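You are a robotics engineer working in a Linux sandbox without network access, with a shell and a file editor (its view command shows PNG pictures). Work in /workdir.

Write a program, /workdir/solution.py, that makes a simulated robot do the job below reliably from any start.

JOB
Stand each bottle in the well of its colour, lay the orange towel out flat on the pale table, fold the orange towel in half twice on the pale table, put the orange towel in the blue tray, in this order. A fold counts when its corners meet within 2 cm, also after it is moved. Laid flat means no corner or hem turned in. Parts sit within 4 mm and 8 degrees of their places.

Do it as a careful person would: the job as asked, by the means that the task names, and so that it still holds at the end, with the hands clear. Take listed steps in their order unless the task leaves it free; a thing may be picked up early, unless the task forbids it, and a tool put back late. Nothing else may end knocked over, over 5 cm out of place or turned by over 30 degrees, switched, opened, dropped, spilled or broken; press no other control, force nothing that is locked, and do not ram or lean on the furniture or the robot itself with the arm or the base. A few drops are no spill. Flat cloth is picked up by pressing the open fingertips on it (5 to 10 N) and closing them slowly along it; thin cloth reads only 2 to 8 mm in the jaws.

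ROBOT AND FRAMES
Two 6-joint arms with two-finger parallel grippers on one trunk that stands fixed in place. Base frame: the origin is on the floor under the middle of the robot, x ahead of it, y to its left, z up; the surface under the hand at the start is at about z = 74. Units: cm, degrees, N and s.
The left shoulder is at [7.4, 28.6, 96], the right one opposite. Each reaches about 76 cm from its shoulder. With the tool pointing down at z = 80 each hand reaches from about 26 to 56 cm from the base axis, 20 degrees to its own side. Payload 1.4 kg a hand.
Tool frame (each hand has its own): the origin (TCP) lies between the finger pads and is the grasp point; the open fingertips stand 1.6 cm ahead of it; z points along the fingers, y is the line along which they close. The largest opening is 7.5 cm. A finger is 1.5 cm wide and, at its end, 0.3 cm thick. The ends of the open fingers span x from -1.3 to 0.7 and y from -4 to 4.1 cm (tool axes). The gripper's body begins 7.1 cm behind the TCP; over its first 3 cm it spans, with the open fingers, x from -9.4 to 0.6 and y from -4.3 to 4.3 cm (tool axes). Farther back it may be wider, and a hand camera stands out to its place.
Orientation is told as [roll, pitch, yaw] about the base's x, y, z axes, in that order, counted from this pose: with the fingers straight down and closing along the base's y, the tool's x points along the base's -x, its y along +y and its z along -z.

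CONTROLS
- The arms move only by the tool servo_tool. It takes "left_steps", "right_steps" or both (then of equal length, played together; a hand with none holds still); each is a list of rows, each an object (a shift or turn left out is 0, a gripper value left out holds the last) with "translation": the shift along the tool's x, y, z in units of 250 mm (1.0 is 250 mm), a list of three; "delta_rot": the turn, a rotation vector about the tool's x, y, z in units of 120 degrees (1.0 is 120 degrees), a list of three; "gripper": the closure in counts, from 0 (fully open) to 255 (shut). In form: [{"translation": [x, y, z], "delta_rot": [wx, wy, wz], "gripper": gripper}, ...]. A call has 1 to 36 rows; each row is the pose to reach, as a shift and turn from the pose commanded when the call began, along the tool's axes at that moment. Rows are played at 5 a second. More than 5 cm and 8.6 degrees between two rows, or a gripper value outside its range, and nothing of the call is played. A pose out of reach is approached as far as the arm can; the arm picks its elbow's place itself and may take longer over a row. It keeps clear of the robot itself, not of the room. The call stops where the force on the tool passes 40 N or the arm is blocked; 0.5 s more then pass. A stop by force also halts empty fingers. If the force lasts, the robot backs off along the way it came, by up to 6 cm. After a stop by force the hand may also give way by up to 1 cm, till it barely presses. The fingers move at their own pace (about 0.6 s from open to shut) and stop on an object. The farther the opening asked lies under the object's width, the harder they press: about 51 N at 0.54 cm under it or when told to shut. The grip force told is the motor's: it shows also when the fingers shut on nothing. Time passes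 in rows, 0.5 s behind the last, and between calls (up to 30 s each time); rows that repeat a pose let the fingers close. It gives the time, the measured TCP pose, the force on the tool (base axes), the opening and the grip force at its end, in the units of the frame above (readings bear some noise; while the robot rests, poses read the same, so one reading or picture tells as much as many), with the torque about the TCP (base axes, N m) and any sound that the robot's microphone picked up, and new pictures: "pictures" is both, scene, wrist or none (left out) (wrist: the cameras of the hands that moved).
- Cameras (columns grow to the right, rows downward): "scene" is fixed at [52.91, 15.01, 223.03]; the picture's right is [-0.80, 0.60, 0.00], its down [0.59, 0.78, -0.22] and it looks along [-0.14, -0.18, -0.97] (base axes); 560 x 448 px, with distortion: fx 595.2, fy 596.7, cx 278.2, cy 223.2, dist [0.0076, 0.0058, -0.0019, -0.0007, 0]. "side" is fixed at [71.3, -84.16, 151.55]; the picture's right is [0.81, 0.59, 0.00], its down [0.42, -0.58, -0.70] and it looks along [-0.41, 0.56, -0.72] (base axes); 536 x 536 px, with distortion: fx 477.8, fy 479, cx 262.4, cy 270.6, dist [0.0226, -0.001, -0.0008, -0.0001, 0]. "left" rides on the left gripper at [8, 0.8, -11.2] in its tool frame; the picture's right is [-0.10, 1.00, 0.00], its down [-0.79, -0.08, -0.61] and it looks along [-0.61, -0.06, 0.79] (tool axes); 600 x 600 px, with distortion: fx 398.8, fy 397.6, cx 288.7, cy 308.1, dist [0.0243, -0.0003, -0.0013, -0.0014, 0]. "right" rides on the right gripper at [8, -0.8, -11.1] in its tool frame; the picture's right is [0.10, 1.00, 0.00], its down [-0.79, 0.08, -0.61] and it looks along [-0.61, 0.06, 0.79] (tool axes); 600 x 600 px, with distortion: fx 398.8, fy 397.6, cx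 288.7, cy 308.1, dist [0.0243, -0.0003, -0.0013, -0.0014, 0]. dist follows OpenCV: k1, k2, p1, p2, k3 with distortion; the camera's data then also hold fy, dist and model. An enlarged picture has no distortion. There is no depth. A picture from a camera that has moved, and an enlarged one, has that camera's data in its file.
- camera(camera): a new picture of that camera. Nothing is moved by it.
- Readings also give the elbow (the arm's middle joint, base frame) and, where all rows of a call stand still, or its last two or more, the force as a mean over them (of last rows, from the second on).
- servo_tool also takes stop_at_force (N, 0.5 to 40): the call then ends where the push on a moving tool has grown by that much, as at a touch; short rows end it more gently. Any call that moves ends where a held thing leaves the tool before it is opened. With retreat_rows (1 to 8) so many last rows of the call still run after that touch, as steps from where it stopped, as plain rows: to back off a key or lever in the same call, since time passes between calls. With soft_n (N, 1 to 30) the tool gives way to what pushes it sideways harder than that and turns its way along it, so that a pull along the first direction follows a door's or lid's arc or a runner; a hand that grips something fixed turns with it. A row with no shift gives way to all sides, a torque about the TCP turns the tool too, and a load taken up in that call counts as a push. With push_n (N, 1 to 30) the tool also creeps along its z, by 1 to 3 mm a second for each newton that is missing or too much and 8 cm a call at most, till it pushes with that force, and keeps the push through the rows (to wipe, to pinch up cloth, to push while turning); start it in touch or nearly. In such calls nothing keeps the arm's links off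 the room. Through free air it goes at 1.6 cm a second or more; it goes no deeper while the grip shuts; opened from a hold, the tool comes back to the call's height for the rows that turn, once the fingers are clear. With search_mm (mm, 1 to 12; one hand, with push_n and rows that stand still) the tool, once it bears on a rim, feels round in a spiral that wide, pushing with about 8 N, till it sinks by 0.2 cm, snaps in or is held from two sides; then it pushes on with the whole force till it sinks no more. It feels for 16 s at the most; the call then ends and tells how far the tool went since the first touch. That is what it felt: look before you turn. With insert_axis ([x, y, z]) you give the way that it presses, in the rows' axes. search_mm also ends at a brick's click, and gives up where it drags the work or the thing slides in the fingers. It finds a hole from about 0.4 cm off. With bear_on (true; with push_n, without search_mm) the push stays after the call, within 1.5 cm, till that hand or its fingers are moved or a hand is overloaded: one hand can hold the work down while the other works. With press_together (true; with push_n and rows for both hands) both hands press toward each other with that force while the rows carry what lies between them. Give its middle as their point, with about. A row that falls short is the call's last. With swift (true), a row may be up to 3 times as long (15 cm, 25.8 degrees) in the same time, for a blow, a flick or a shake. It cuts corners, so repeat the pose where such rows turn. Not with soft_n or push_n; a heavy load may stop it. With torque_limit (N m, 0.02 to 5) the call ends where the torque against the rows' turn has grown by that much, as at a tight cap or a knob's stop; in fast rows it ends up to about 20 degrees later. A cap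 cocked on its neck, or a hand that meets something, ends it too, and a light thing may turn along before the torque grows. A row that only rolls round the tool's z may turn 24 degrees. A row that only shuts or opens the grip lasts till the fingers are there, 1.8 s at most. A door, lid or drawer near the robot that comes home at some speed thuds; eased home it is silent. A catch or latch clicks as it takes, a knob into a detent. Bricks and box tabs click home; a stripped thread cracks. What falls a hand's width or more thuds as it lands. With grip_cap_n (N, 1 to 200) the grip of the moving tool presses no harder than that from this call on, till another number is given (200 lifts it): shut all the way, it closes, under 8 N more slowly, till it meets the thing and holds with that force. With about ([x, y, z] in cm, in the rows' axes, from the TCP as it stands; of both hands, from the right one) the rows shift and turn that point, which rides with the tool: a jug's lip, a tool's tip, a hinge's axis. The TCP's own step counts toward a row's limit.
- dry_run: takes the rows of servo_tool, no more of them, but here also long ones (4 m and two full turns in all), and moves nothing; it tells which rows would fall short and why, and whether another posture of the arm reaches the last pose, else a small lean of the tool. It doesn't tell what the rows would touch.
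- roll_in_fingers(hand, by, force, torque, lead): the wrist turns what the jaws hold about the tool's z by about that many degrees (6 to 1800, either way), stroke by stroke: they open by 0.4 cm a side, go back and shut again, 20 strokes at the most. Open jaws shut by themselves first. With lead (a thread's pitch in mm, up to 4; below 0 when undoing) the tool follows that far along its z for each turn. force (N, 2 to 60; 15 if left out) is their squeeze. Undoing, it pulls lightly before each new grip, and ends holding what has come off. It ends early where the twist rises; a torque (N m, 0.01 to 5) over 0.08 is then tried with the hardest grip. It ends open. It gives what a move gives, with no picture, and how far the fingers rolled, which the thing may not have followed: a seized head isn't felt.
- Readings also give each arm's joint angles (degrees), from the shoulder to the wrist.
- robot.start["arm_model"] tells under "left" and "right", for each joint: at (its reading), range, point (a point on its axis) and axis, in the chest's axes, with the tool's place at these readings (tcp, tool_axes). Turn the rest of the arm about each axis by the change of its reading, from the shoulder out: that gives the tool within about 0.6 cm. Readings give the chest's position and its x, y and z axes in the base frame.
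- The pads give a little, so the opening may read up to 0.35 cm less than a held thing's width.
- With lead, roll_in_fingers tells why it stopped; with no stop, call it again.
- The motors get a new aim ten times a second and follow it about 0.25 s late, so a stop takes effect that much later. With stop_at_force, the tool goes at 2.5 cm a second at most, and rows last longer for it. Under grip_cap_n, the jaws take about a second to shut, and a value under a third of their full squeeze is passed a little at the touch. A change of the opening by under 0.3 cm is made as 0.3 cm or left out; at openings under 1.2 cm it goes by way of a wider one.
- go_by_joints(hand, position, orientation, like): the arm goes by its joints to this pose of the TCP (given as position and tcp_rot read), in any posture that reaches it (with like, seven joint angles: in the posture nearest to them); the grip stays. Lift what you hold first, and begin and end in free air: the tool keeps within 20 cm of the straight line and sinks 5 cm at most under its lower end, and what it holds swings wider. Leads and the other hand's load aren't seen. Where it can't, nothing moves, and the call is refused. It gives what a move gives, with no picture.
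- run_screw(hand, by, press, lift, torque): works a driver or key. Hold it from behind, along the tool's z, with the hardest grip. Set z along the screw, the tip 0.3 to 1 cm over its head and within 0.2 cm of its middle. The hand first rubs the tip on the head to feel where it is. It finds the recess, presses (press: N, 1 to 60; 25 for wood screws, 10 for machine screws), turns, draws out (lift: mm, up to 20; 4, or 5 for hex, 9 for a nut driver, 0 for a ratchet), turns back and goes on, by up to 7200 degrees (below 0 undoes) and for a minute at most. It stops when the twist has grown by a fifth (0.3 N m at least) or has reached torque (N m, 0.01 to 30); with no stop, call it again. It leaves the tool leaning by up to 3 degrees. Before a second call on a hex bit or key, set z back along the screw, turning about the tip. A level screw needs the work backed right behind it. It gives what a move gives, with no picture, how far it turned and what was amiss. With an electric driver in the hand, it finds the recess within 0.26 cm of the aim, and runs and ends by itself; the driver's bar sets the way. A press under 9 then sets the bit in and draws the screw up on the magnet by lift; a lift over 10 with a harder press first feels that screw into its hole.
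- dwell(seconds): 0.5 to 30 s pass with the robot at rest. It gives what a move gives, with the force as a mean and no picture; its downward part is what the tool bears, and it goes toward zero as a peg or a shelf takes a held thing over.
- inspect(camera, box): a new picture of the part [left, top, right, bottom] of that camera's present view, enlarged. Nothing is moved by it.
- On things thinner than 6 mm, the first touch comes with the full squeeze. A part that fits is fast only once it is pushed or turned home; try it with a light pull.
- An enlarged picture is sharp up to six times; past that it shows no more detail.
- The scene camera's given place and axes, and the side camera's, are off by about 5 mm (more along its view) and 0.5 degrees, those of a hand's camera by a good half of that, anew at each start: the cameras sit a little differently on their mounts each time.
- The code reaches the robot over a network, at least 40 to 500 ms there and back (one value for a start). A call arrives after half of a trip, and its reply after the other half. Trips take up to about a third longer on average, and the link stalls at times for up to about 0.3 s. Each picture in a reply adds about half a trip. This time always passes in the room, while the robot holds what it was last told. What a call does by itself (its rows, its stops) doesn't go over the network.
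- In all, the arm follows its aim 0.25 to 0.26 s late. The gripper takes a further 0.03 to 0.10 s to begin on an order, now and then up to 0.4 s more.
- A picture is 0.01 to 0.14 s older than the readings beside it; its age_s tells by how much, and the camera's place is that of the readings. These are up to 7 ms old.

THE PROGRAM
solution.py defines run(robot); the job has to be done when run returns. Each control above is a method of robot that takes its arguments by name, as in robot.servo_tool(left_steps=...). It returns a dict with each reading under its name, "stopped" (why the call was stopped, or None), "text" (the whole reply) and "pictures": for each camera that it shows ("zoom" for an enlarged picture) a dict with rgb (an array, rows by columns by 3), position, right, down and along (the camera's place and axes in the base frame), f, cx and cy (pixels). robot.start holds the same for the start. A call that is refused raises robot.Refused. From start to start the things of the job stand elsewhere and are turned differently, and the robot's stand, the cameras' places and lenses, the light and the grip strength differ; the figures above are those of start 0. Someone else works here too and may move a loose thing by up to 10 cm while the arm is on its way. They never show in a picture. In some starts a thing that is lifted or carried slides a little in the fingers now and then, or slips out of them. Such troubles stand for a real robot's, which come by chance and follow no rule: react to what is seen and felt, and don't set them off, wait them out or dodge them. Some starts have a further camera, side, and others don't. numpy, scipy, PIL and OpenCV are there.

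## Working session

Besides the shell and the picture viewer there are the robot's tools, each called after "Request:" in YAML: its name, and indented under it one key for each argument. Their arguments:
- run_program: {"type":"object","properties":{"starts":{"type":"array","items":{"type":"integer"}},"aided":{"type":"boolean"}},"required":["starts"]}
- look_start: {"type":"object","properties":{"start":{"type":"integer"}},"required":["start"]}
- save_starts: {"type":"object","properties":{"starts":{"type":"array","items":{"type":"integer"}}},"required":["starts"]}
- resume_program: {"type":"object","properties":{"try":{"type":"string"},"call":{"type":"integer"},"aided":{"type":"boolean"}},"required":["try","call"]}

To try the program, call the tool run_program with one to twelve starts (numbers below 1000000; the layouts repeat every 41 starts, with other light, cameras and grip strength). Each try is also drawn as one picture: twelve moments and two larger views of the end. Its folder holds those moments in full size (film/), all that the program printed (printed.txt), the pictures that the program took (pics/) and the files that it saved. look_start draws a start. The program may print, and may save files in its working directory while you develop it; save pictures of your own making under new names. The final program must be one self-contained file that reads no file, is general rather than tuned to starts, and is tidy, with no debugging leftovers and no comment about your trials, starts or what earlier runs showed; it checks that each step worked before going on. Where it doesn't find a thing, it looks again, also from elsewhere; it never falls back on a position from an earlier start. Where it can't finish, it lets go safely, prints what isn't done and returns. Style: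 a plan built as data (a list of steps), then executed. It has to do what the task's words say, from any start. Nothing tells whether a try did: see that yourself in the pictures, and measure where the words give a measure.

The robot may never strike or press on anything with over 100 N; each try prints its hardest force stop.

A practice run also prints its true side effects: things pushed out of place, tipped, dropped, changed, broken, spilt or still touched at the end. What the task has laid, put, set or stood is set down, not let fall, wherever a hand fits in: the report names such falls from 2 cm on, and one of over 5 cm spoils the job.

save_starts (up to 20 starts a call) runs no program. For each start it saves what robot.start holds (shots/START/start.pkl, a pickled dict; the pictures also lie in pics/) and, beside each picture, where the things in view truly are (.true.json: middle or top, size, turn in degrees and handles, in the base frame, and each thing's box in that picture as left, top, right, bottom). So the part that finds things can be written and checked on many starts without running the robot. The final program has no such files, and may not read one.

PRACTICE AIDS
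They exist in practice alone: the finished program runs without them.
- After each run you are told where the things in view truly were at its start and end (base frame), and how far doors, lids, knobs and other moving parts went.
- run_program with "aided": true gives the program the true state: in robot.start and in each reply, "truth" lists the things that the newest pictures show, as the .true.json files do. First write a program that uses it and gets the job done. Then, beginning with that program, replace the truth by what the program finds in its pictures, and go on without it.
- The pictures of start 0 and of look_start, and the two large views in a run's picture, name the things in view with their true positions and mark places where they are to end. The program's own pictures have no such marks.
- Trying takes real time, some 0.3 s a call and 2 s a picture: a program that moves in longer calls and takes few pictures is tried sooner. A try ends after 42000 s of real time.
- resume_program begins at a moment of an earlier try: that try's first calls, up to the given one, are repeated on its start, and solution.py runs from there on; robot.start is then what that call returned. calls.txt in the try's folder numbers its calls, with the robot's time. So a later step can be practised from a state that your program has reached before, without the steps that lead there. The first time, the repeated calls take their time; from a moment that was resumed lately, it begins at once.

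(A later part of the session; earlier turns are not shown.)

```bash
cd /workdir && cat src/p8_towel.py | sed -n 1,400p
```

```text
# ---------------------------------------------------------------- laying the towel flat

WORK_AREA = Grid((17, -62), (70, 16), 4)
HIGH_REACH = 73.8
TRAY_RIM = np.vstack(np.linspace(*(np.roll(rectangle(*TRAY_SIZE[:2]), k, 0) for k in (0, 1)), 16)[1:-1])


def see_tray(rig, view):
    return find_tray(view, behind_arms(rig, view.table_points()))


def survey_towel(rig, room):
    """With the arms out of the way, find the tray and the towel's outline, and check the bottles."""
    raise_hands(rig, room.obstacles())
    clear_view(rig, np.vstack([*WORK_AREA.points(), placed(room.holder.pose, WELLS + 5 * UP)]),
               room.obstacles())
    whole, hidden = rig.look(TABLE.corners()), partial(behind_arms, rig)
    if not all(shows_seated(whole, room, colour) or hidden(room.over_well(colour, 4).p)
               for colour in filter(room.seated, COLOURS)):
        dbg("RESURVEY")  #dbg
        room.bottles = {}
        survey_bench(rig, room)
    with contextlib.suppress(Trouble):
        room.tray = first_found(partial(see_tray, rig), [whole], views_from_elsewhere(rig, room))
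    rough = first_found(partial(find_towel, hidden=hidden), [whole], views_from_elsewhere(rig, room))
    view = view_of(rig, room, np.vstack([rough.points[::8] + way for way in circle(3, count=8)]))
    room.towel = find_towel(view, hidden, room.layers * LAYER)
    room.top = find_top(view, room.towel, room.layers * LAYER)
    if room.under is not None:
        measure_fold(room)
    dbg_towel(room)  #dbg


def plan_lane(obstacles):
    """The room beside the flat towel where it fits best, and the frame of its near edge there."""
    x, y, facing = combinations((23, 25, 27), np.arange(-24, 3, 0.5), range(-16, 17, 4))
    x += abs(facing) / 5
    hems = at_height(combinations(np.linspace(-3, 48, 35), TOWEL_WIDTH * np.r_[-0.5, 0.5]).T, 0)
    points = at_height(np.c_[x, y], BOARD_Z)[:, None] + hems @ turn_by(-facing[:, None] * UP)
    gap = np.min([box_distance(box, at_height(points, box.pose.p[2])).min(1) for box in obstacles], 0)
    beyond = norm(points[:, -1] - at_height(shoulder("left"), BOARD_Z)) + 2.3 - HIGH_REACH
    best = np.argmin(np.maximum(6 - gap, 0) ** 2 + 99 * (gap < -0.4) + ((x - 23) / 2) ** 2
                     + ((y + 5) / 8) ** 2 + (facing / 8) ** 2 + np.maximum(beyond, 0) ** 2 / 1.2)
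    return gap[best], frame([x[best], y[best], TABLE_Z], facing[best])


def plan_tray_way(room, goal):
    """The cost and the frames that take the tray to a goal, round the towel and over little new ground."""
    share = np.linspace(0, 1, 13)
    bow_x, bow_y, lag = combinations(range(-15, 16, 3), range(-15, 16, 3), (-1, 0, 1))
    bulge, (first, last) = share * (1 - share), (bearing(pose.R[:, 0]) for pose in (room.tray, goal))
    ways = Pose(room.tray.p + np.outer(share, goal.p - room.tray.p)
                + 4 * bulge[:, None] * at_height(np.c_[bow_x, bow_y], 0)[:, None],
                turn_by((first + (last - first) * (share + np.outer(lag, bulge)))[..., None] * UP))
    rims = ways.p[..., None, :] + TRAY_RIM @ np.swapaxes(ways.R, -1, -2)
    sheet, obstacles = fit_sheet(room.towel), room.obstacles(but=["tray"])
    if room.in_tray() < 0.4:
        obstacles.append(slab(sheet.pose, np.r_[sheet.sides[[1, 0]], 3]))
    gap = np.min([box_distance(box, at_height(rims, box.pose.p[2])).min(-1) for box in obstacles], 0)
    nearest, rightmost = np.moveaxis(rims.min(2), -1, 0)[:2]
    cost = (2 * np.maximum(2.5 - gap, 0) ** 2 + np.maximum(14 - nearest, 0) ** 2 / 2
            + np.maximum(rightmost[0, [0, -1]].min() - rightmost, 0) ** 2 / 6).max(1)
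    cost += (bow_x ** 2 + bow_y ** 2) / 300 + lag ** 2 / 4
    k = cost.argmin(); dbg("tray way", cost[k], bow_x[k], bow_y[k], lag[k], "gap", gap[k].min(), "near", nearest[k].min(), "right", rightmost[k].min() - rightmost[0, [0, -1]].min())  #dbg
    return cost.min(), chosen(ways, cost.argmin())


def move_tray(rig, room, goal):
    """Grip a long wall of the tray, and slide the tray to its goal, or as far as the wrist can turn."""
    hand, tray, obstacles = "right", room.tray, room.obstacles(but=["tray"])
    frames = plan_tray_way(room, goal)[1]
    along, side, yaw, lean = combinations(range(-10, 11, 5), (1, -1), (0, 180), range(-24, 25, 8))
    grips = tip_pose(at_height(np.c_[along, side * (TRAY_SIZE[1] / 2 - 0.15)], 1.7), attitude(yaw, lean))
    ways = joined(frames, chosen(grips, np.s_[:, None]))
    cloth = norm((ways.p[:, :1] - room.towel.points)[..., :2]).min(1)
    cost = np.maximum.accumulate(sum(awkwardness(rig, hand, poses, obstacles, 5.0)
                                     for poses in (ways, aloft(ways))), 1)
    cost += ((lean / 15) ** 2 + (along / 10) ** 2 + np.maximum(5 - cloth, 0) ** 2)[:, None]
    cost += np.r_[[np.inf] * 5, np.arange(14, 7, -1), 0]
    best, last = np.unravel_index(cost.argmin(), cost.shape)
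    dbg("tray grip", cost.min(), along[best], side[best], yaw[best], lean[best], float(last))  #dbg
    if np.isinf(cost.min()):
        raise Trouble("the tray's wall is out of reach")
    start, *way = (chosen(ways, (best, k)) for k in range(last + 1))
    hover(rig, {hand: start}, room.obstacles(), 5.0)
    with contextlib.suppress(Trouble):
        room.tray = see_tray(rig, rig.look(TABLE.corners()))
    if not tray_is_at(room, tray, 2):
        raise Trouble("the tray is not where it was")
    room.tray_home = room.tray_home or tray
    rig.go(hand, start, stop_at_force=15)
    rig.set_jaws([hand], 0.0, rest=2)
    dbg("tray held", rig.arms[hand].opening, rig.arms[hand].pose.p - start.p)  #dbg
    stopped = pursue(rig, {hand: [shifted(pose, 0.2 * UP) for pose in way]}, speed=9, loaded=True)
    room.tray = tray if stopped else chosen(frames, last)
    rig.set_jaws([hand], 3.4, rest=1, loaded=True)
    rig.move({hand: [shifted(rig.arms[hand].aim, 4 * UP)]})
    survey_towel(rig, room)
    dbg("tray moved", stopped, room.tray.p - goal.p, bearing(room.tray.R[:, 0]) - bearing(goal.R[:, 0]))  #dbg


def tray_is_at(room, place, tolerance):
    return norm(placed(room.tray, TRAY) - placed(place, TRAY)).max() < tolerance


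def tray_aside(room, by):
    """The tray's frame if it stands so much to the right of where it was found."""
    home = room.tray_home or room.tray
    return shifted(home, -by * home.R[:, 1])


def spare_room(room, tray):
    """The room beside the flat towel if the tray stands there."""
    return plan_lane(room.obstacles(but=["tray"]) + [slab(tray, TRAY_SIZE, 0.5)])[0]


def has_room(room):
    return spare_room(room, room.tray) > 3.6


def make_room(rig, room):
    """Move the tray as far aside from its own place as the towel needs, over bare table only."""
    need = next((by for by in (0, 3, 4.5, 6, 7.5, 9) if spare_room(room, tray_aside(room, by)) > 4.3), 10)
    beyond = np.arange(3.0, need + 3.5)
    rows = placed(tray_aside(room, TRAY_SIZE[1] / 2), at_height(combinations(-beyond, range(-17, 18))[::-1].T, 0))
    view = view_of(rig, room, rows)
    free = wooden(view) | coloured(view, "pale blue")
    taken = (sample(free, view.pixel(rows)) < 0.5) & view.shows(rows, 2) & ~behind_arms(rig, rows)
    dbg("make room", need, taken.reshape(len(beyond), -1).mean(1))  #dbg
    by = np.min(beyond[taken.reshape(len(beyond), -1).mean(1) > 0.15] - 1.5, initial=need)
    move_tray(rig, room, tray_aside(room, by))


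def confirm_towel(rig, room, hand, point):
    """Make sure, by the camera of a hovering hand, that the towel still lies as it did at this point."""
    view, loop = rig.hand_view(hand), room.towel.points
    inward = unit(np.cross(UP, np.roll(loop, -8, 0) - np.roll(loop, 8, 0)))
    near = norm((loop - point)[:, :2]) < 9
    bare = wooden(view) & (tint(view)[..., 0] < 0.24)
    cloth = coloured(view, "orange", 1.1) & (view.rgb[..., 0] > 110)
    for depth, wrong in ((2.5, bare), (-2.5, cloth)):
        probes = np.array([at_height(loop + depth * inward, z)[near] for z in (TABLE_Z, point[2])])
        seen = view.shows(probes).all(0)
        dbg("confirm", hand, depth, seen.sum(), np.sum(sample(wrong, view.pixel(probes)).min(0) > 0.5))  #dbg
        if np.sum(sample(wrong, view.pixel(probes)).min(0) > 0.5) > 0.3 * seen.sum() + 3:
            raise Trouble("the towel is not where it was")


def take_corners(rig, room, corners, pinches, then, freedom):
    """Pinch up all layers at two corners of the towel; gives the hands' poses, and the points that they pinned.

    After a miss, the jaws are tilted otherwise, and in the end less is asked of their reading.
    """
    tilt, thickness = (0, 3, 6, -3)[room.misses % 4], min(0.3 * (room.layers - 1), 0.6) / (1 + room.misses // 2)
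    pinches = {hand: pinch._replace(tilt=pinch.tilt + tilt) for hand, pinch in pinches.items()}
    cost, poses = plan_pinches(rig, pinches, room.obstacles(), freedom, then, play=3.3 * freedom)
    dbg("take corners", cost, {h: (yaw_of(p.R).round(), p.R[:, 2]) for h, p in poses.items()})  #dbg
    room.misses += 1
    if np.isinf(cost):
        raise Trouble("the towel's corners are out of reach")
    hover(rig, poses, room.obstacles(), pinches["left"].opening)
    for hand, corner in zip(HANDS, corners):
        confirm_towel(rig, room, hand, at_height(corner, pinches[hand].anchor[2] + 0.8))
    pinned = pinch_cloth(rig, pinches, poses, room.obstacles(), EMPTY_JAWS + thickness)
    room.misses = 0
    dbg_hold(rig)  #dbg
    return poses, pinned


def corner_pairs(outline):
    """Pairs of a left and a right corner, the likeliest ends of a near, short edge first."""
    pairs = []
    for left, right in itertools.permutations(find_corners(outline), 2):
        line, apart = edge_between(left.point, right.point), norm(left.point - right.point)
        facing = abs(bearing(line.R[:, 0]))
        if facing < 100 and 9 < apart < 36:
            cloth = local(line, outline.points)[:, 0]
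            doubt = (np.sqrt(min(left.flaw, 16)) + np.sqrt(min(right.flaw, 16))
                     + max(facing - 30, 0) / 10 + line.p[0] / 4 + min(-cloth.min(), cloth.max()) / 3
                     + abs(apart - TOWEL_WIDTH) / (4 if apart < TOWEL_WIDTH else 2))
            pairs.append((doubt, left, right))
    return [pair[1:] for pair in sorted(pairs, key=itemgetter(0))]


def open_edge(outline):
    """The left and right end of a short edge that lies open toward the robot, if there is one."""
    if area_within(outline.points) < 0.5 * TOWEL_LENGTH * TOWEL_WIDTH:
        return None
    for left, right in corner_pairs(outline):
        facing = bearing(left.point - right.point) - 90
        if (abs(norm(left.point - right.point) - TOWEL_WIDTH + 0.8) < 1.8 and abs(facing) < 45
                and all(corner.flaw < 6 and abs(wrapped(bearing(corner.inward) - facing + 45 * side)) < 20
                        for corner, side in ((left, 1), (right, -1)))):
            return left.point, right.point
    return None


def tip_pinches(room, tip):
    """Pinches at a tip of the towel, and beside it in case it lies against something.

    With both fingertips on a folded towel, a pinch takes the top layer alone and so undoes the folds.
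    """
    outline, depth, jaws = (room.top, 7.0, (5.4, 3.0)) if room.layers > 1 else (room.towel, 4.3, (6.2, 8.0))
    depth, height = depth + 0.5 * (room.misses % 3), 0.8 + room.layers * LAYER
    for steps in (0, 10, -10, 20, -20):
        loop = np.roll(outline.points, -norm(outline.points - tip).argmin() - steps, 0)
        inward = unit(np.cross(UP, loop[10] - loop[-10]))
        yield Pinch(loop[0] + depth * inward + height * UP, bearing(inward), *jaws)


def take_tip(rig, room, lane, hands, tips):
    """Pinch up the first of these tips that is in reach; gives the hand and its yaw to the cloth."""
    for tip, hand in itertools.product(tips, hands):
        later = Pose(placed(lane, [15, 12 * HANDS[hand], 10]), lane.R @ turn("z", -18 * HANDS[hand]))
        for pinch in tip_pinches(room, tip):
            then = {hand: joined(later, inverted(frame(pinch.anchor, pinch.inward)))}
            # Only one way round leaves the wrist the turn that it needs to hang the towel up.
            cost, poses = plan_pinches(rig, {hand: pinch}, room.obstacles(), 12, then, [90 * HANDS[hand]])
            dbg("tip", hand, pinch.anchor, round(pinch.inward), cost)  #dbg
            if np.isfinite(cost):
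                hover(rig, poses, room.obstacles(), pinch.opening)
                room.misses += 1
                pinch_cloth(rig, {hand: pinch}, poses, room.obstacles())
                room.tries["unfolding"] += int(room.gap < np.inf)
                room.misses, room.layers, room.laid, room.gap = 0, 1, None, np.inf
                return hand, yaw_to_cloth(pinch, poses[hand])
    raise Trouble("no tip of the towel is in reach")


def tips_near(outline, spot, spread):
    """The outline's tips, those first that are likeliest the corner which is looked for at a spot."""
    return [corner.point for corner in sorted(find_corners(outline), key=lambda corner: (
        norm(corner.point - spot) / spread + np.sqrt(min(corner.flaw, 25))))]


# The yaw of a hand to cloth that it caught from below, and that so leaves it on its camera's side.
CAUGHT = 180
HANG_HEIGHT = 67.0
# How long the towel hangs from a hand that holds it doubled, near a corner, and right at one.
HALF_DIAGONAL, ROUGH_DIAGONAL, TRUE_DIAGONAL = 37.0, 43.5, 47.5
# The places (back, down) from which a hand comes to catch the hanging towel's end.
CATCHING = [(9, 2.5), (6, 2.5), (3, 2.5), (-0.3, 2.5), (-0.3, 0)]


def hang(rig, room, lane, hand, yaw):
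    """Let the towel hang from one hand alone, high over the lane."""
    other = opposite(hand)
    if rig.arms[other].opening < 3:
        rig.set_jaws([other], FULL_OPENING, rest=2)
    raise_hands(rig, room.obstacles(), [other])
    make_way(rig, other, room.obstacles() + [hanging_room(rig, hand)])
    over = partial(station, {hand: yaw}, Pose(lane.p * [1, 0.55, 1], lane.R), 15)
    halfway = (rig.arms[hand].tip[2] - TABLE_Z + HANG_HEIGHT) / 2
    carry(rig, [over(halfway, 0, -110, 60, 45), over(HANG_HEIGHT, 0, -180, 40, 90)], room.obstacles(), speed=18)


def hanging_room(rig, hand):
    return Box(frame(rig.arms[hand].tip - 28 * UP, 0), 16 * UP, 9.0)


def level_poses(rig, hand, point, obstacles, places, lean, roll, dislike):
    """Nearly level poses that face a point from these places (back, down).

    dislike gives the cost of the bearing that they face.
    """
    yaw, more, twist = combinations(range(-140, 141, 10), (-20, -13, -6, 0, 6), (-30, -15, 0, 15, 30))
    R = attitude(yaw, lean + more) @ turn_by(np.outer(roll + twist, UP))
    poses = [Pose(point - back * heading(yaw) - down * UP, R) for back, down in places]
    motion = norm(inverse(hand, poses[0]) - inverse(hand, rig.arms[hand].aim))
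    obstacles, other = obstacles + [PLATE_BERTH, ball(shoulder(hand), 8.5)], rig.arms[opposite(hand)].aim
    cost = dislike(yaw) + (more / 12) ** 2 + (twist / 25) ** 2 + (motion / 150) ** 2 + np.max(
        [awkwardness(rig, hand, pose, obstacles, FULL_OPENING, other) for pose in poses], axis=0)
    k = cost.argmin(); dbg("level pose", hand, point, yaw[k], lean + more[k], roll + twist[k], cost[k])  #dbg
    if np.isinf(cost.min()):
        raise Trouble("the hanging towel's end is out of reach")
    return [chosen(pose, cost.argmin()) for pose in poses]


def find_lowest(rig, room, hand):
    """The lowest point of the hanging towel, as a hand's camera sees it from two sides at its level."""
    top, obstacles = rig.arms[opposite(hand)].tip, room.obstacles()
    lowest, sights, barred = top - 49 * UP, [], []

    def tried_already(yaw):
        return sum((np.maximum(45 - abs(wrapped(yaw - bearing(way))), 0) / 12) ** 2
                   for way in barred + [ray for _, ray in sights[-1:]])

    for _ in range(6):
        pose, = level_poses(rig, hand, lowest, obstacles, [(15, -4)], 72, 0, tried_already)
        try:
            approach(rig, {hand: pose}, obstacles + [hanging_room(rig, opposite(hand))],
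                     opening=FULL_OPENING, rest=1)
        except Trouble:
            dbg("BARRED", sys.exc_info()[1])  #dbg
            barred.append(pose.R[:, 2])
            continue
        sight = sight_lowest(rig.hand_view(hand))
        if not sight:
            lowest = top + 0.75 * (lowest - top)
        elif abs(sight[1][2]) > 0.22:
            lowest = lowest + 0.7 * (crossing([sight], lowest)[0] - lowest)
        else:
            sights = sights[-1:] + [sight]
            lowest, miss = crossing(sights, lowest)
            dbg("lowest", lowest - top, miss, sight[1]); dbg("     ", *_true_towel())  #dbg
            if sights[0][1] @ sight[1] < 0.95 and miss < 1.3 and norm((lowest - top)[:2]) < 16:
                return lowest
        lowest = top + np.clip(lowest - top, [-10, -10, -55], [10, 10, -22])
    raise Trouble("the hanging towel's end cannot be made out")


def catch_lowest(rig, room, hand):
    """Take the lowest point of the hanging towel, which is always a corner.

    The hand comes from its own side, so that the towel does not wind round its arm later, and
    with its camera up, so that its slanting fingers reach no cloth higher up.
    """
    top, obstacles = rig.arms[opposite(hand)].tip, room.obstacles()
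    for attempt in range(3):
        goal = find_lowest(rig, room, hand) + (1.9 + 0.7 * attempt) * UP
        start, *way = level_poses(rig, hand, goal, obstacles, CATCHING, 80, 180,
                                  lambda yaw: heading(yaw) @ (goal - top) / 4 + 3 * (HANDS[hand] * yaw > -45))
        approach(rig, {hand: start}, obstacles + [hanging_room(rig, opposite(hand))])
        rig.go(hand, *way, speed=14)
        if PICS: rig.hand_view(hand)  #dbg
        rig.set_jaws([hand], 0.0)
        for _ in range(3):
            rig.call("dwell", seconds=0.8)
            if rig.arms[hand].opening < 1:
                break
        if PICS: rig.hand_view(hand); dbg("caught", hand_span(rig), rig.arms[hand].opening, *_true_towel())  #dbg
        if hand in holding(rig):
            return
        rig.go(hand, start, opening=FULL_OPENING)
    raise Trouble(f"the {hand} hand missed the hanging towel's end")


def tip_over(rig, room, lane, yaws, high):
    """Turn the towel that hangs from the high hand end over end, with the other hand at its foot."""
    length = 0.92 * hand_span(rig)
    span = max(0.54 * length, 19)
    top, drop = HANG_HEIGHT - 5, np.sqrt(max(length ** 2 - span ** 2, 0))
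    first, last = (station(yaws, shifted(lane, HANDS[hand] * (6 - span / 2) * lane.R[:, 1]), 15,
                           paired(hand, top, top - drop), span, paired(hand, -140, -60), 60,
                           paired(hand, 70, 30)) for hand in (high, opposite(high)))
    level = station(yaws, lane, 13, top - drop / 2, max(length, span), -90, 60, 30)
    if PICS: carry(rig, [first, level], room.obstacles(), speed=18); dbg_side(rig, 32)  #dbg
    if PICS: return carry(rig, [last], room.obstacles(), speed=18)  #dbg
    carry(rig, [first, level, last], room.obstacles(), speed=18)


# Speed, rest and places (ahead, height) that lay a hanging towel away from the robot. Its free end
# has to touch down slowly and at a flat angle, or the hem gets tucked under.
LAYING_AWAY = [(12, 4, [(1.5, 45.5)]), (6, 0, [(3, 44.5), (18, 37.5)]), (15, 0, [(26, 28), (33, 17), (37, 5)])]


def take_next_tip(rig, room, lane, hands, spot):
    """Let the first of these hands go, and pinch up the tip of the towel that lies near a spot."""
    let_go(rig, {hands[0]: lane.R[:, 0]}, room.obstacles())
    clear_view(rig, spot + circle(12), room.obstacles(), hands)
    room.towel = room.top = find_towel(rig.look_around(spot, 26), partial(behind_arms, rig))
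    dbg_side(rig)  #dbg
    tips = [tip for tip in tips_near(room.towel, spot, 2.5) if norm(tip - spot) < 15]
    return take_tip(rig, room, lane, hands, tips[:2])


def trail_corner(rig, room, lane, hand):
    """Trail a caught corner out and pinch it from the table, so that the towel hangs open from it."""
    hang(rig, room, lane, hand, CAUGHT)
    carry(rig, [station({hand: CAUGHT}, lane, ahead, height, 12, -150, 60, lean) for ahead, height, lean
                in ((9, 42, 45), (8, 19, 40), (19, 12, 35), (30, 3, 25))], room.obstacles(), speed=17)
    spot = at_height(rig.arms[hand].tip, TABLE_Z) + 2 * lane.R[:, 0]
    return take_next_tip(rig, room, lane, [hand, opposite(hand)], spot)


def exchange_corner(rig, room, lane, yaws, hand):
    """Lay a hand's end of the diagonal away, and take the corner beside the other end; gives its yaw."""
    pair = partial(paired, hand)
    for speed, rest, places in LAYING_AWAY:
        carry(rig, [station(yaws, lane, pair(ahead, 9), pair(height + 1, 9), 24, pair(-130, -50), 60, pair(45, 0))
                    for ahead, height in places], room.obstacles(), speed=speed, rest=rest)
    return take_next_tip(rig, room, lane, [hand], placed(lane, [8, 12 * HANDS[hand], 0]))[1]


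def stretch(rig, room, lane, yaws):
    """Lift the towel and draw it taut between the hands; gives the span for that."""
    over, slack = partial(station, yaws, lane, 12), max(0.85 * hand_span(rig), 17)
    carry(rig, [over(24, slack, -SPLAY, 60), over(42, slack, -10, 60)], room.obstacles())
    carry(rig, [over(42, 52, -35, 60)], room.obstacles(), stop_at_force=7)
    dbg("span", slack, hand_span(rig) - 0.7)  #dbg
    dbg_side(rig, 32)  #dbg
    return hand_span(rig) - 0.7


def take_short_edge(rig, room, lane):
    """Go from corner to corner of the crumpled towel, up to a short edge; gives the yaws and span.

    The hand that came second leads the next time, since its side of the towel hangs out best.
    """
    spot = placed(lane, [5, 12 * HANDS[room.lead], 0])
```

```bash
cd /workdir && cat src/p8_towel.py | sed -n 400,760p
```

```text
    spot = placed(lane, [5, 12 * HANDS[room.lead], 0])
    tips, folded = tips_near(room.towel, spot, 9) + list(room.towel.points[::30]), room.layers > 1
    if folded:
        tips = tips_near(room.top, placed(fit_sheet(room.towel).pose, [11, 14, 0]), 9) + list(room.top.points[::30])
    high, yaw = take_tip(rig, room, lane, [room.lead, opposite(room.lead)], tips)
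    for _ in range(5):
        low = room.lead = opposite(high)
        dbg_cap()  #dbg
        yaws = {high: yaw, low: CAUGHT}
        hang(rig, room, lane, high, yaw)
        catch_lowest(rig, room, low)
        length = hand_span(rig)
        dbg("LENGTH", length)  #dbg
        tip_over(rig, room, lane, yaws, high)
        if length < ROUGH_DIAGONAL:
            room.layers = 2 if folded and length < HALF_DIAGONAL else 1
            high, yaw = trail_corner(rig, room, lane, low)
            continue
        yaws[low] = exchange_corner(rig, room, lane, yaws, low)
        span = stretch(rig, room, lane, yaws)
        if 20.5 < span < 31.5:
            return yaws, span
        if length < TRUE_DIAGONAL:
            high, yaw = low, yaws[low]
    raise Trouble("no short edge of the towel came to hand")


def shake_out(rig, room, lane, yaws, span):
    """Lay the hanging towel away from the robot, so that its free end lies open."""
    for speed, rest, places in LAYING_AWAY:
        carry(rig, [station(yaws, lane, *place, span, 0, 60) for place in places], room.obstacles(),
              speed=speed, rest=rest)
    let_go(rig, dict.fromkeys(yaws, -lane.R[:, 0]), room.obstacles())


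def hand_span(rig):
    return norm(rig.arms["left"].tip - rig.arms["right"].tip)


def lift_edge(rig, room, lane, corners):
    """Lift the towel by the corners of its near edge; gives the hands' yaws, and their span when taut."""
    line, pinches, then = edge_between(*corners), {}, {}
    for (hand, side), corner in zip(HANDS.items(), corners):
        anchor = corner + line.R @ [3.5, -2.7 * side, LAYER]
        pinches[hand] = Pinch(anchor, bearing(line.R[:, 0]) - side * SPLAY, 5.8, 1.5)
        end = Pose(placed(lane, local(line, anchor) + 3 * UP), lane.R)
        then[hand] = joined(end, inverted(Pose(anchor, line.R)))
    poses, _ = take_corners(rig, room, corners, pinches, then, 6)
    yaws = {hand: yaw_to_cloth(pinches[hand], poses[hand]) for hand in HANDS}
    span = TOWEL_WIDTH + 0.8 - norm(corners[0] - corners[1]) + hand_span(rig)
    carry(rig, [station(yaws, line, 4, 9, span, -SPLAY, 30), station(yaws, line, 8, 28, span, -SPLAY / 2, 45)],
          room.obstacles(), speed=16)
    return yaws, span


def draw_out(rig, room, lane, yaws, span):
    """Set the hanging towel's free end down far away, and draw the rest back to the robot."""
    over, obstacles = partial(station, yaws, lane), room.obstacles()
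    reach = next(ahead for ahead in np.arange(52, 0, -0.5) if all(
        norm((placed(lane, [ahead, side * span / 2, 0]) - shoulder(hand))[:2]) < HIGH_REACH
        for hand, side in HANDS.items()))
    carry(rig, [over(26, 47, span, 0, 60), over(reach, 45.5, span, 0, 60)], obstacles, speed=16, rest=4)
    carry(rig, [over(reach - back, height, span, 0, 60) for back, height in ((0, 43.3), (3, 41.3), (7, 38.5))],
          obstacles, speed=6)
    carry(rig, [over(reach - 19, 27, span, -10, 45), over(max(reach - 30, 14), 16, span, -20, 30),
                over(9.3, 7, span, -SPLAY, 20), over(3.4, 1.6, span, -SPLAY, 15)],
          obstacles + [PLATE_BERTH._replace(rounding=3.8)], speed=11)
    dbg_hold(rig)  #dbg
    let_go(rig, {hand: -lane.R @ heading(-side * SPLAY) for hand, side in HANDS.items()},
           obstacles, (0.7, 1.8))


def flatten_towel(rig, room):
    """Hanging free opens one end of the towel, so it is laid out one way and then the other."""
    lane, edge = plan_lane(room.obstacles())[1], room.layers == 1 and open_edge(room.towel)
    room.tries["edge"] += 1
    if edge and room.tries["edge"] == 2:
        slide_towel(rig, room, edge_between(*edge), 6, [(5, 11), (5, 9)])
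        return
    if edge and room.tries["edge"] < 5:
        yaws, span = lift_edge(rig, room, lane, edge)
        lay_out = draw_out if room.laid is shake_out else shake_out
    else:
        yaws, span = take_short_edge(rig, room, lane)
        lay_out = shake_out
    room.laid, room.tries["edge"] = lay_out, 0
    lay_out(rig, room, lane, yaws, span)
    dbg("LAID", lay_out.__name__)  #dbg
    survey_towel(rig, room)


def lies_flat(room):
    sharp = [corner for corner in find_corners(room.towel) if corner.flaw < 8]
    return (len(sharp) == 4 and has_size(room, WHOLE_WIDTH, WHOLE_LENGTH, 1.5)
            and area_within(room.top.points) > 0.98 * area_within(room.towel.points))


# ---------------------------------------------------------------- folding and putting away

# Both folds go across the towel's length. A fold across the first one would leave the inner layers
# too long by the way round its crease, and so push their corners apart.
WHOLE_WIDTH, WHOLE_LENGTH = (27.8, 31.6), (43.5, 46.2)
HALF_LENGTH, QUARTER_LENGTH = (20.0, 23.8), (8.8, 13.4)
# Carrying bows the folded towel, and rounds off its ends.
STRIP_WIDTH, STRIP_RAGGEDNESS = (25.8, 31.6), 3.2
FOLD_TOLERANCE = 2.0

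# A fold lifts so many layers, with pinches (depth, opening, tilt) that are set in from the sides.
# The hands rise to the places (ahead, height) of lift, then follow arc to where the far edge is,
# and end short of it and to its left. They draw the edge between them taut by so much.
# A pinch that is thicker than the layers has rolled them up, and they unroll by a multiple of that:
# forward or back, as the hand leans.
Fold = namedtuple("Fold", "layers pinch inset lift arc short aside taut unroll")
FIRST_FOLD = Fold(1, (4.2, 6.2, 3.0), 2.7, [(0, 9), (-3.5, 21.5)],
                  [(-18, 16), (-9, 13.5), (-3, 6.5)], (0.85, 0.5), 0.3, 0.5, (0, 0))
SECOND_FOLD = Fold(2, (4.4, 6.7, 8.0), 2.7, [(1.5, 5), (4, 7)],
                   [(-6.5, 8), (-3.5, 6.5), (-1.5, 4.3)], (0.25, 0.35), 0.15, 0.3, (-1, 2.5))
END_PINCH = (5.6, 7.4, 15)
SHARES = np.linspace(0, 1, 7)


def plan_slide(rig, obstacles, frames, twist, spots):
    """The cost and the hands' ways for sliding the towel through frames by two spots on it."""
    yaw, lean, later = combinations(range(-180, 180, 15), *[range(-36, 37, 12)] * 2)[..., None]
    R = attitude(yaw + SHARES * twist, lean + SHARES * (later - lean))
    ways = {hand: tip_pose(frames.p + frames.R @ spot, R) for hand, spot in zip(HANDS, spots)}
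    return best_pair(ways, {
        hand: (np.hypot(lean, later)[:, 0] / 30) ** 2
        + awkwardness(rig, hand, way, obstacles, 6.0).max(1)
        + awkwardness(rig, hand, aloft(chosen(way, np.s_[:, 0])), obstacles, 6.0)
        for hand, way in ways.items()})


def slide_towel(rig, room, now, place, holds):
    """Press open fingers on the towel at one of these holds (ahead, aside), and slide it into the lane.

    If need be, it is turned only a part of the way.
    """
    obstacles, plans, height = room.obstacles(), [], max(room.layers, 2) * LAYER
    lane = plan_lane(obstacles)[1]
    path = np.outer(np.minimum(2 * SHARES, 1), placed(lane, [place, 0, 0]) - now.p)
    for part, (ahead, aside) in itertools.product((1, 0.5), holds):
        twist = part * wrapped(bearing(lane.R[:, 0]) - bearing(now.R[:, 0]))
        frames = Pose(now.p + path, turn("z", SHARES * twist) @ now.R)
        plans.append(plan_slide(rig, obstacles, frames, twist, [[ahead, aside, height], [ahead, -aside, height]]))
        dbg("slide", ahead, aside, twist, plans[-1][0], {h: (yaw_of(w.R)[[0, -1]], w.R[[0, -1], 2, 0]) for h, w in plans[-1][1].items()})  #dbg
        if plans[-1][0] < 4:
            break
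    cost, ways = min(plans, key=itemgetter(0))
    if np.isinf(cost):
        raise Trouble("the towel cannot be slid from where it lies")
    hover(rig, {hand: chosen(way, 0) for hand, way in ways.items()}, obstacles, 6.0)
    rig.travel({hand: [chosen(way, 0)] for hand, way in ways.items()}, speed=8, loaded=True)
    rig.travel({hand: [chosen(way, k) for k in (0, 0, 0, *range(len(way.p)))]
                for hand, way in ways.items()}, speed=5, push_n=2)
    rig.move({hand: [shifted(arm.aim, 2.5 * UP)] for hand, arm in rig.arms.items()})
    survey_towel(rig, room)


def edge_pinches(fold, corners):
    """The pinches at the towel's near corners, and the motion that takes each to the fold's end."""
    near, (depth, opening, tilt), pinches, then = edge_between(*corners[:2]), fold.pinch, {}, {}
    for (hand, side), corner in zip(HANDS.items(), corners):
        anchor = corner + near.R @ [depth, -side * fold.inset, fold.layers * LAYER]
        pinches[hand] = Pinch(anchor, bearing(near.R[:, 0]), opening, tilt)
        end = Pose(anchor + near.R @ [8 + 13 / fold.layers, 0, 2], near.R @ turn("y", -10 - 10 * side))
        then[hand] = joined(end, inverted(Pose(anchor, near.R)))
    return pinches, then


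def taut_line(rig, poses, pinned, taut):
    """The line between two pinches, and a maker of stations at places (ahead, rise) over any line.

    The hands turn about the line between them only, or the cloth would go slack and ruck up.
    """
    held = edge_between(*(arm.tip for arm in rig.arms.values()))
    span = norm((pinned["left"] - pinned["right"])[:2]) + taut
    return held, lambda line, places: [
        ({hand: Pose(placed(line, [ahead, side * span / 2, rise]), line.R @ held.R.T @ poses[hand].R)
          for hand, side in HANDS.items()}, 5) for ahead, rise in places]


def fold_over(rig, room, fold):
    """Lay the towel's near edge on its far one."""
    sheet, obstacles, height = fit_sheet(room.towel), room.obstacles(), fold.layers * LAYER
    near, (pinches, then) = edge_between(*sheet.corners[:2]), edge_pinches(fold, sheet.corners)
    poses, pinned = take_corners(rig, room, sheet.corners, pinches, then, 1.5)
    dbg("layers", [a.opening for a in rig.arms.values()], [(pinned[h] - c) @ near.R for h, c in zip(HANDS, sheet.corners)])  #dbg
    shorts = fold.short + fold.unroll * np.clip([arm.opening - LAYER for arm in rig.arms.values()], -0.2, 0.35)
    held, arc = taut_line(rig, poses, pinned, fold.taut)
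    carry(rig, arc(held, fold.lift), obstacles, 0.03, speed=12)
    view = rig.look(placed(near, rectangle(30, 38) + [26 / fold.layers, 0, 0]))
    far = find_far_edge(find_towel(view, partial(behind_arms, rig), height), near, sheet.sides[2] + 0.3)
    dbg("far edge", far.p, local(edge_between(*sheet.corners[[3, 2]]), far.p), bearing(far.R[:, 0]) - bearing(sheet.corners[3] - sheet.corners[2]) + 90)  #dbg
    dbg_side(rig, 18)  #dbg
    end = edge_between(*(
        placed(far, (pinned[hand] - corner) @ near.R * [-1, 1, 0] + [-short, side * sheet.sides[0] / 2 + fold.aside, 0])
        for (hand, side), corner, short in zip(HANDS.items(), sheet.corners, shorts)))
    carry(rig, arc(end, fold.arc), obstacles, 0.03, speed=10)
    carry(rig, arc(end, [(0, 0.8 + 2 * height)]), obstacles, 0.03, speed=5)
    dbg_hold(rig, True)  #dbg
    room.layers = 2 * fold.layers
    room.under = placed(far, np.outer([1, -1], [0, sheet.sides[2] / 2 + 0.15, 0]))
    let_go(rig, dict.fromkeys(HANDS, far.R[:, 0]), obstacles, (2.2, 3.3))
    survey_towel(rig, room)


def measure_fold(room):
    """Tell from a fresh fold's top layer, and from the far corners that it covered, how well they meet."""
    pose = fit_sheet(room.towel).pose
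    top, widest = corner_reach(room.top.points, pose), corner_reach(room.towel.points, pose, 2.6)
    under, room.under = np.minimum(corner_reach(room.under, pose), widest), None
    covered = room.stack[:room.layers // 2]
    room.stack = np.r_[covered - covered.max(0), [(top - under)[:2] - [-0.2, 0.15]]]
    room.gap = norm(room.stack[:, None] - room.stack).max()
    dbg("MEASURED", room.layers // 2, *(room.stack[1:] - room.stack[0]).reshape(-1, 2), room.gap)  #dbg


def corners_meet(room):
    """Whether the last fold measured well, and no layer has slid out since.

    Each time that the towel had to be unfolded again, a little more is let pass.
    """
    pose, limit = fit_sheet(room.towel).pose, FOLD_TOLERANCE + 0.1 * (room.tries["unfolding"] - 2)
    bared = norm(corner_reach(room.towel.points, pose, 2.6) - corner_reach(room.top.points, pose))
    return room.gap < limit and bared.max() < limit + 0.4


def lies_in_reach(rig, room, fold):
    """Whether the towel lies well for a fold; with each attempt, less is asked."""
    pinches, then = edge_pinches(fold, fit_sheet(room.towel).corners)
    room.tries[fold.layers] += 1
    dbg("in reach", fold.layers, plan_pinches(rig, pinches, room.obstacles(), 1.5, then, play=5)[0])  #dbg
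    return plan_pinches(rig, pinches, room.obstacles(), 1.5, then, play=5)[0] < 12 * room.tries[fold.layers]


def fold_towel(fold, rig, room):
    """Fold the towel, or first slide it to where the hands have the room for that."""
    if lies_in_reach(rig, room, fold):
        fold_over(rig, room, fold)
    else:
        slide_towel(rig, room, fit_sheet(room.towel).pose, 23, [(ahead / fold.layers, 10) for ahead in (10, 7, 4)])


def has_size(room, across, ahead, ragged=2.4):
    """Whether the towel is a neat rectangle whose sides are within these bounds."""
    sheet = fit_sheet(room.towel)
    least, most = np.transpose(2 * [across, ahead])
    return sheet.ragged < ragged and np.all((least < sheet.sides) & (sheet.sides < most))


def is_halved(room):
    return has_size(room, WHOLE_WIDTH, HALF_LENGTH) and corners_meet(room)


def is_quartered(room):
    """Whether the towel is folded twice, and does not lie over the tray's rim."""
    return (any(has_size(room, *sides, STRIP_RAGGEDNESS)
                for sides in itertools.permutations([STRIP_WIDTH, QUARTER_LENGTH]))
            and corners_meet(room) and not 0.1 < room.in_tray() < 0.97)


def is_stowed(room):
    return room.in_tray() > 0.5 and is_quartered(room)


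def before_towel(room, nearer, aside):
    """The tray's frame if it stands alongside the folded towel, between that and the robot."""
    near = edge_between(*fit_sheet(room.towel).corners[:2])
    return frame(placed(near, [-nearer, aside, 0]), bearing(near.R[:, 0]) - 90)


def over_tray(tray):
    """The line in the tray on which the towel is laid: toward the far wall, well off the robot's plate."""
    return Pose(placed(tray, [0, 2.8, 0]), tray.R @ turn("z", 90))


def end_pinches(room, tray):
    """The folded towel's ends, the pinches there, and the motion that takes each into the tray."""
    sheet, (depth, *jaws) = fit_sheet(room.towel), END_PINCH
    ends = [edge_between(*sheet.corners[pair]) for pair in ([3, 0], [1, 2])]
    pinches = {hand: Pinch(placed(end, [depth, 0, 3.3 * LAYER]), bearing(end.R[:, 0]), *jaws)
               for hand, end in zip(HANDS, ends)}
    then = joined(shifted(over_tray(tray), 4 * UP), inverted(sheet.pose))
    return ends, pinches, dict.fromkeys(HANDS, then)


def cost_of_putting(rig, room, tray, margin):
    """How awkward it is to take the folded towel's ends if the tray stands there, give or take a margin."""
    _, pinches, then = end_pinches(room, tray)
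    obstacles = room.obstacles(but=["tray"]) + [slab(tray, TRAY_SIZE + [2 * margin, 2 * margin, 0], 0.5, 0.8)]
    return plan_pinches(rig, pinches, obstacles, 2, then, play=6.6)[0]


def tray_is_near(rig, room):
    return (is_quartered(room) and tray_is_at(room, before_towel(room, 16, -2), 9)
            and cost_of_putting(rig, room, room.tray, 0) < 14 * (1 + room.tries["ends"]))


def fetch_tray(rig, room):
    """Bring the tray to where both hands reach it, or first slide the towel to where that can be done."""
    goals = [before_towel(room, *place) for place in ((15, -2), (17.5, -2), (15.5, -6))]
    costs = [plan_tray_way(room, goal)[0] + cost_of_putting(rig, room, goal, 0.8) for goal in goals]
    room.tries["ends"] += 1
    dbg("fetch", np.array(costs))  #dbg
    if min(costs) < 14 * room.tries["ends"]:
        move_tray(rig, room, goals[np.argmin(costs)])
    elif not has_room(room):
        make_room(rig, room)
    else:
        slide_towel(rig, room, fit_sheet(room.towel).pose, 25 + 2 * (room.tries["ends"] % 3), [(0, 11), (-2, 9)])


def left_lying(view, end, side):
    """Whether a layer still lies on the table under a lifted end of the folded towel."""
    probes = placed(end, at_height(combinations(np.linspace(1.2, 2.4, 7), side * np.linspace(0.3, 3.3, 16)).T, 0.5))
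    dbg("left lying", side, np.mean(sample(coloured(view, "orange", 1.1), view.pixel(probes))))  #dbg
    return np.mean(sample(coloured(view, "orange", 1.1), view.pixel(probes))) > 0.3


def put_in_tray(rig, room):
    """Carry the folded towel by all the layers of both ends; those of a loose end would slide apart."""
    (ends, pinches, then), misses = end_pinches(room, room.tray), room.misses
    poses, pinned = take_corners(rig, room, [end.p for end in ends], pinches, then, 2)
    dbg("layers", [a.opening for a in rig.arms.values()], [a.tip - pinned[h] for h, a in rig.arms.items()])  #dbg
    held, arc = taut_line(rig, poses, pinned, 0.6)
    obstacles = room.obstacles(but=["tray"]) + tray_walls(room.tray)
    line, missed = over_tray(room.tray), False
    if misses < 3:
        missed = any(left_lying(rig.hand_view(hand), end, side) for (hand, side), end in zip(HANDS.items(), ends))
    if missed:
        line, room.misses = held, misses + 1
        print("A layer of the towel was left lying; putting the others back.")
    else:
        carry(rig, arc(held, [(-1, 9), (-5, 10)]) + arc(line, [(2.5, 10)]), obstacles, 0.3, speed=9)
        dbg_hold(rig, True)  #dbg
        carry(rig, arc(line, [(1.2, 6)]), obstacles, 0.3, speed=6)
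    carry(rig, arc(line, [(0.3, 3.2), (0, 2.6)]), obstacles, 0.3, speed=6)
    dbg_side(rig, 18)  #dbg
    let_go(rig, {hand: side * line.R[:, 1] for hand, side in HANDS.items()}, obstacles)
    survey_towel(rig, room)
    dbg("IN TRAY", room.in_tray(), local(room.tray, room.towel.points).min(0), local(room.tray, room.towel.points).max(0))  #dbg
```

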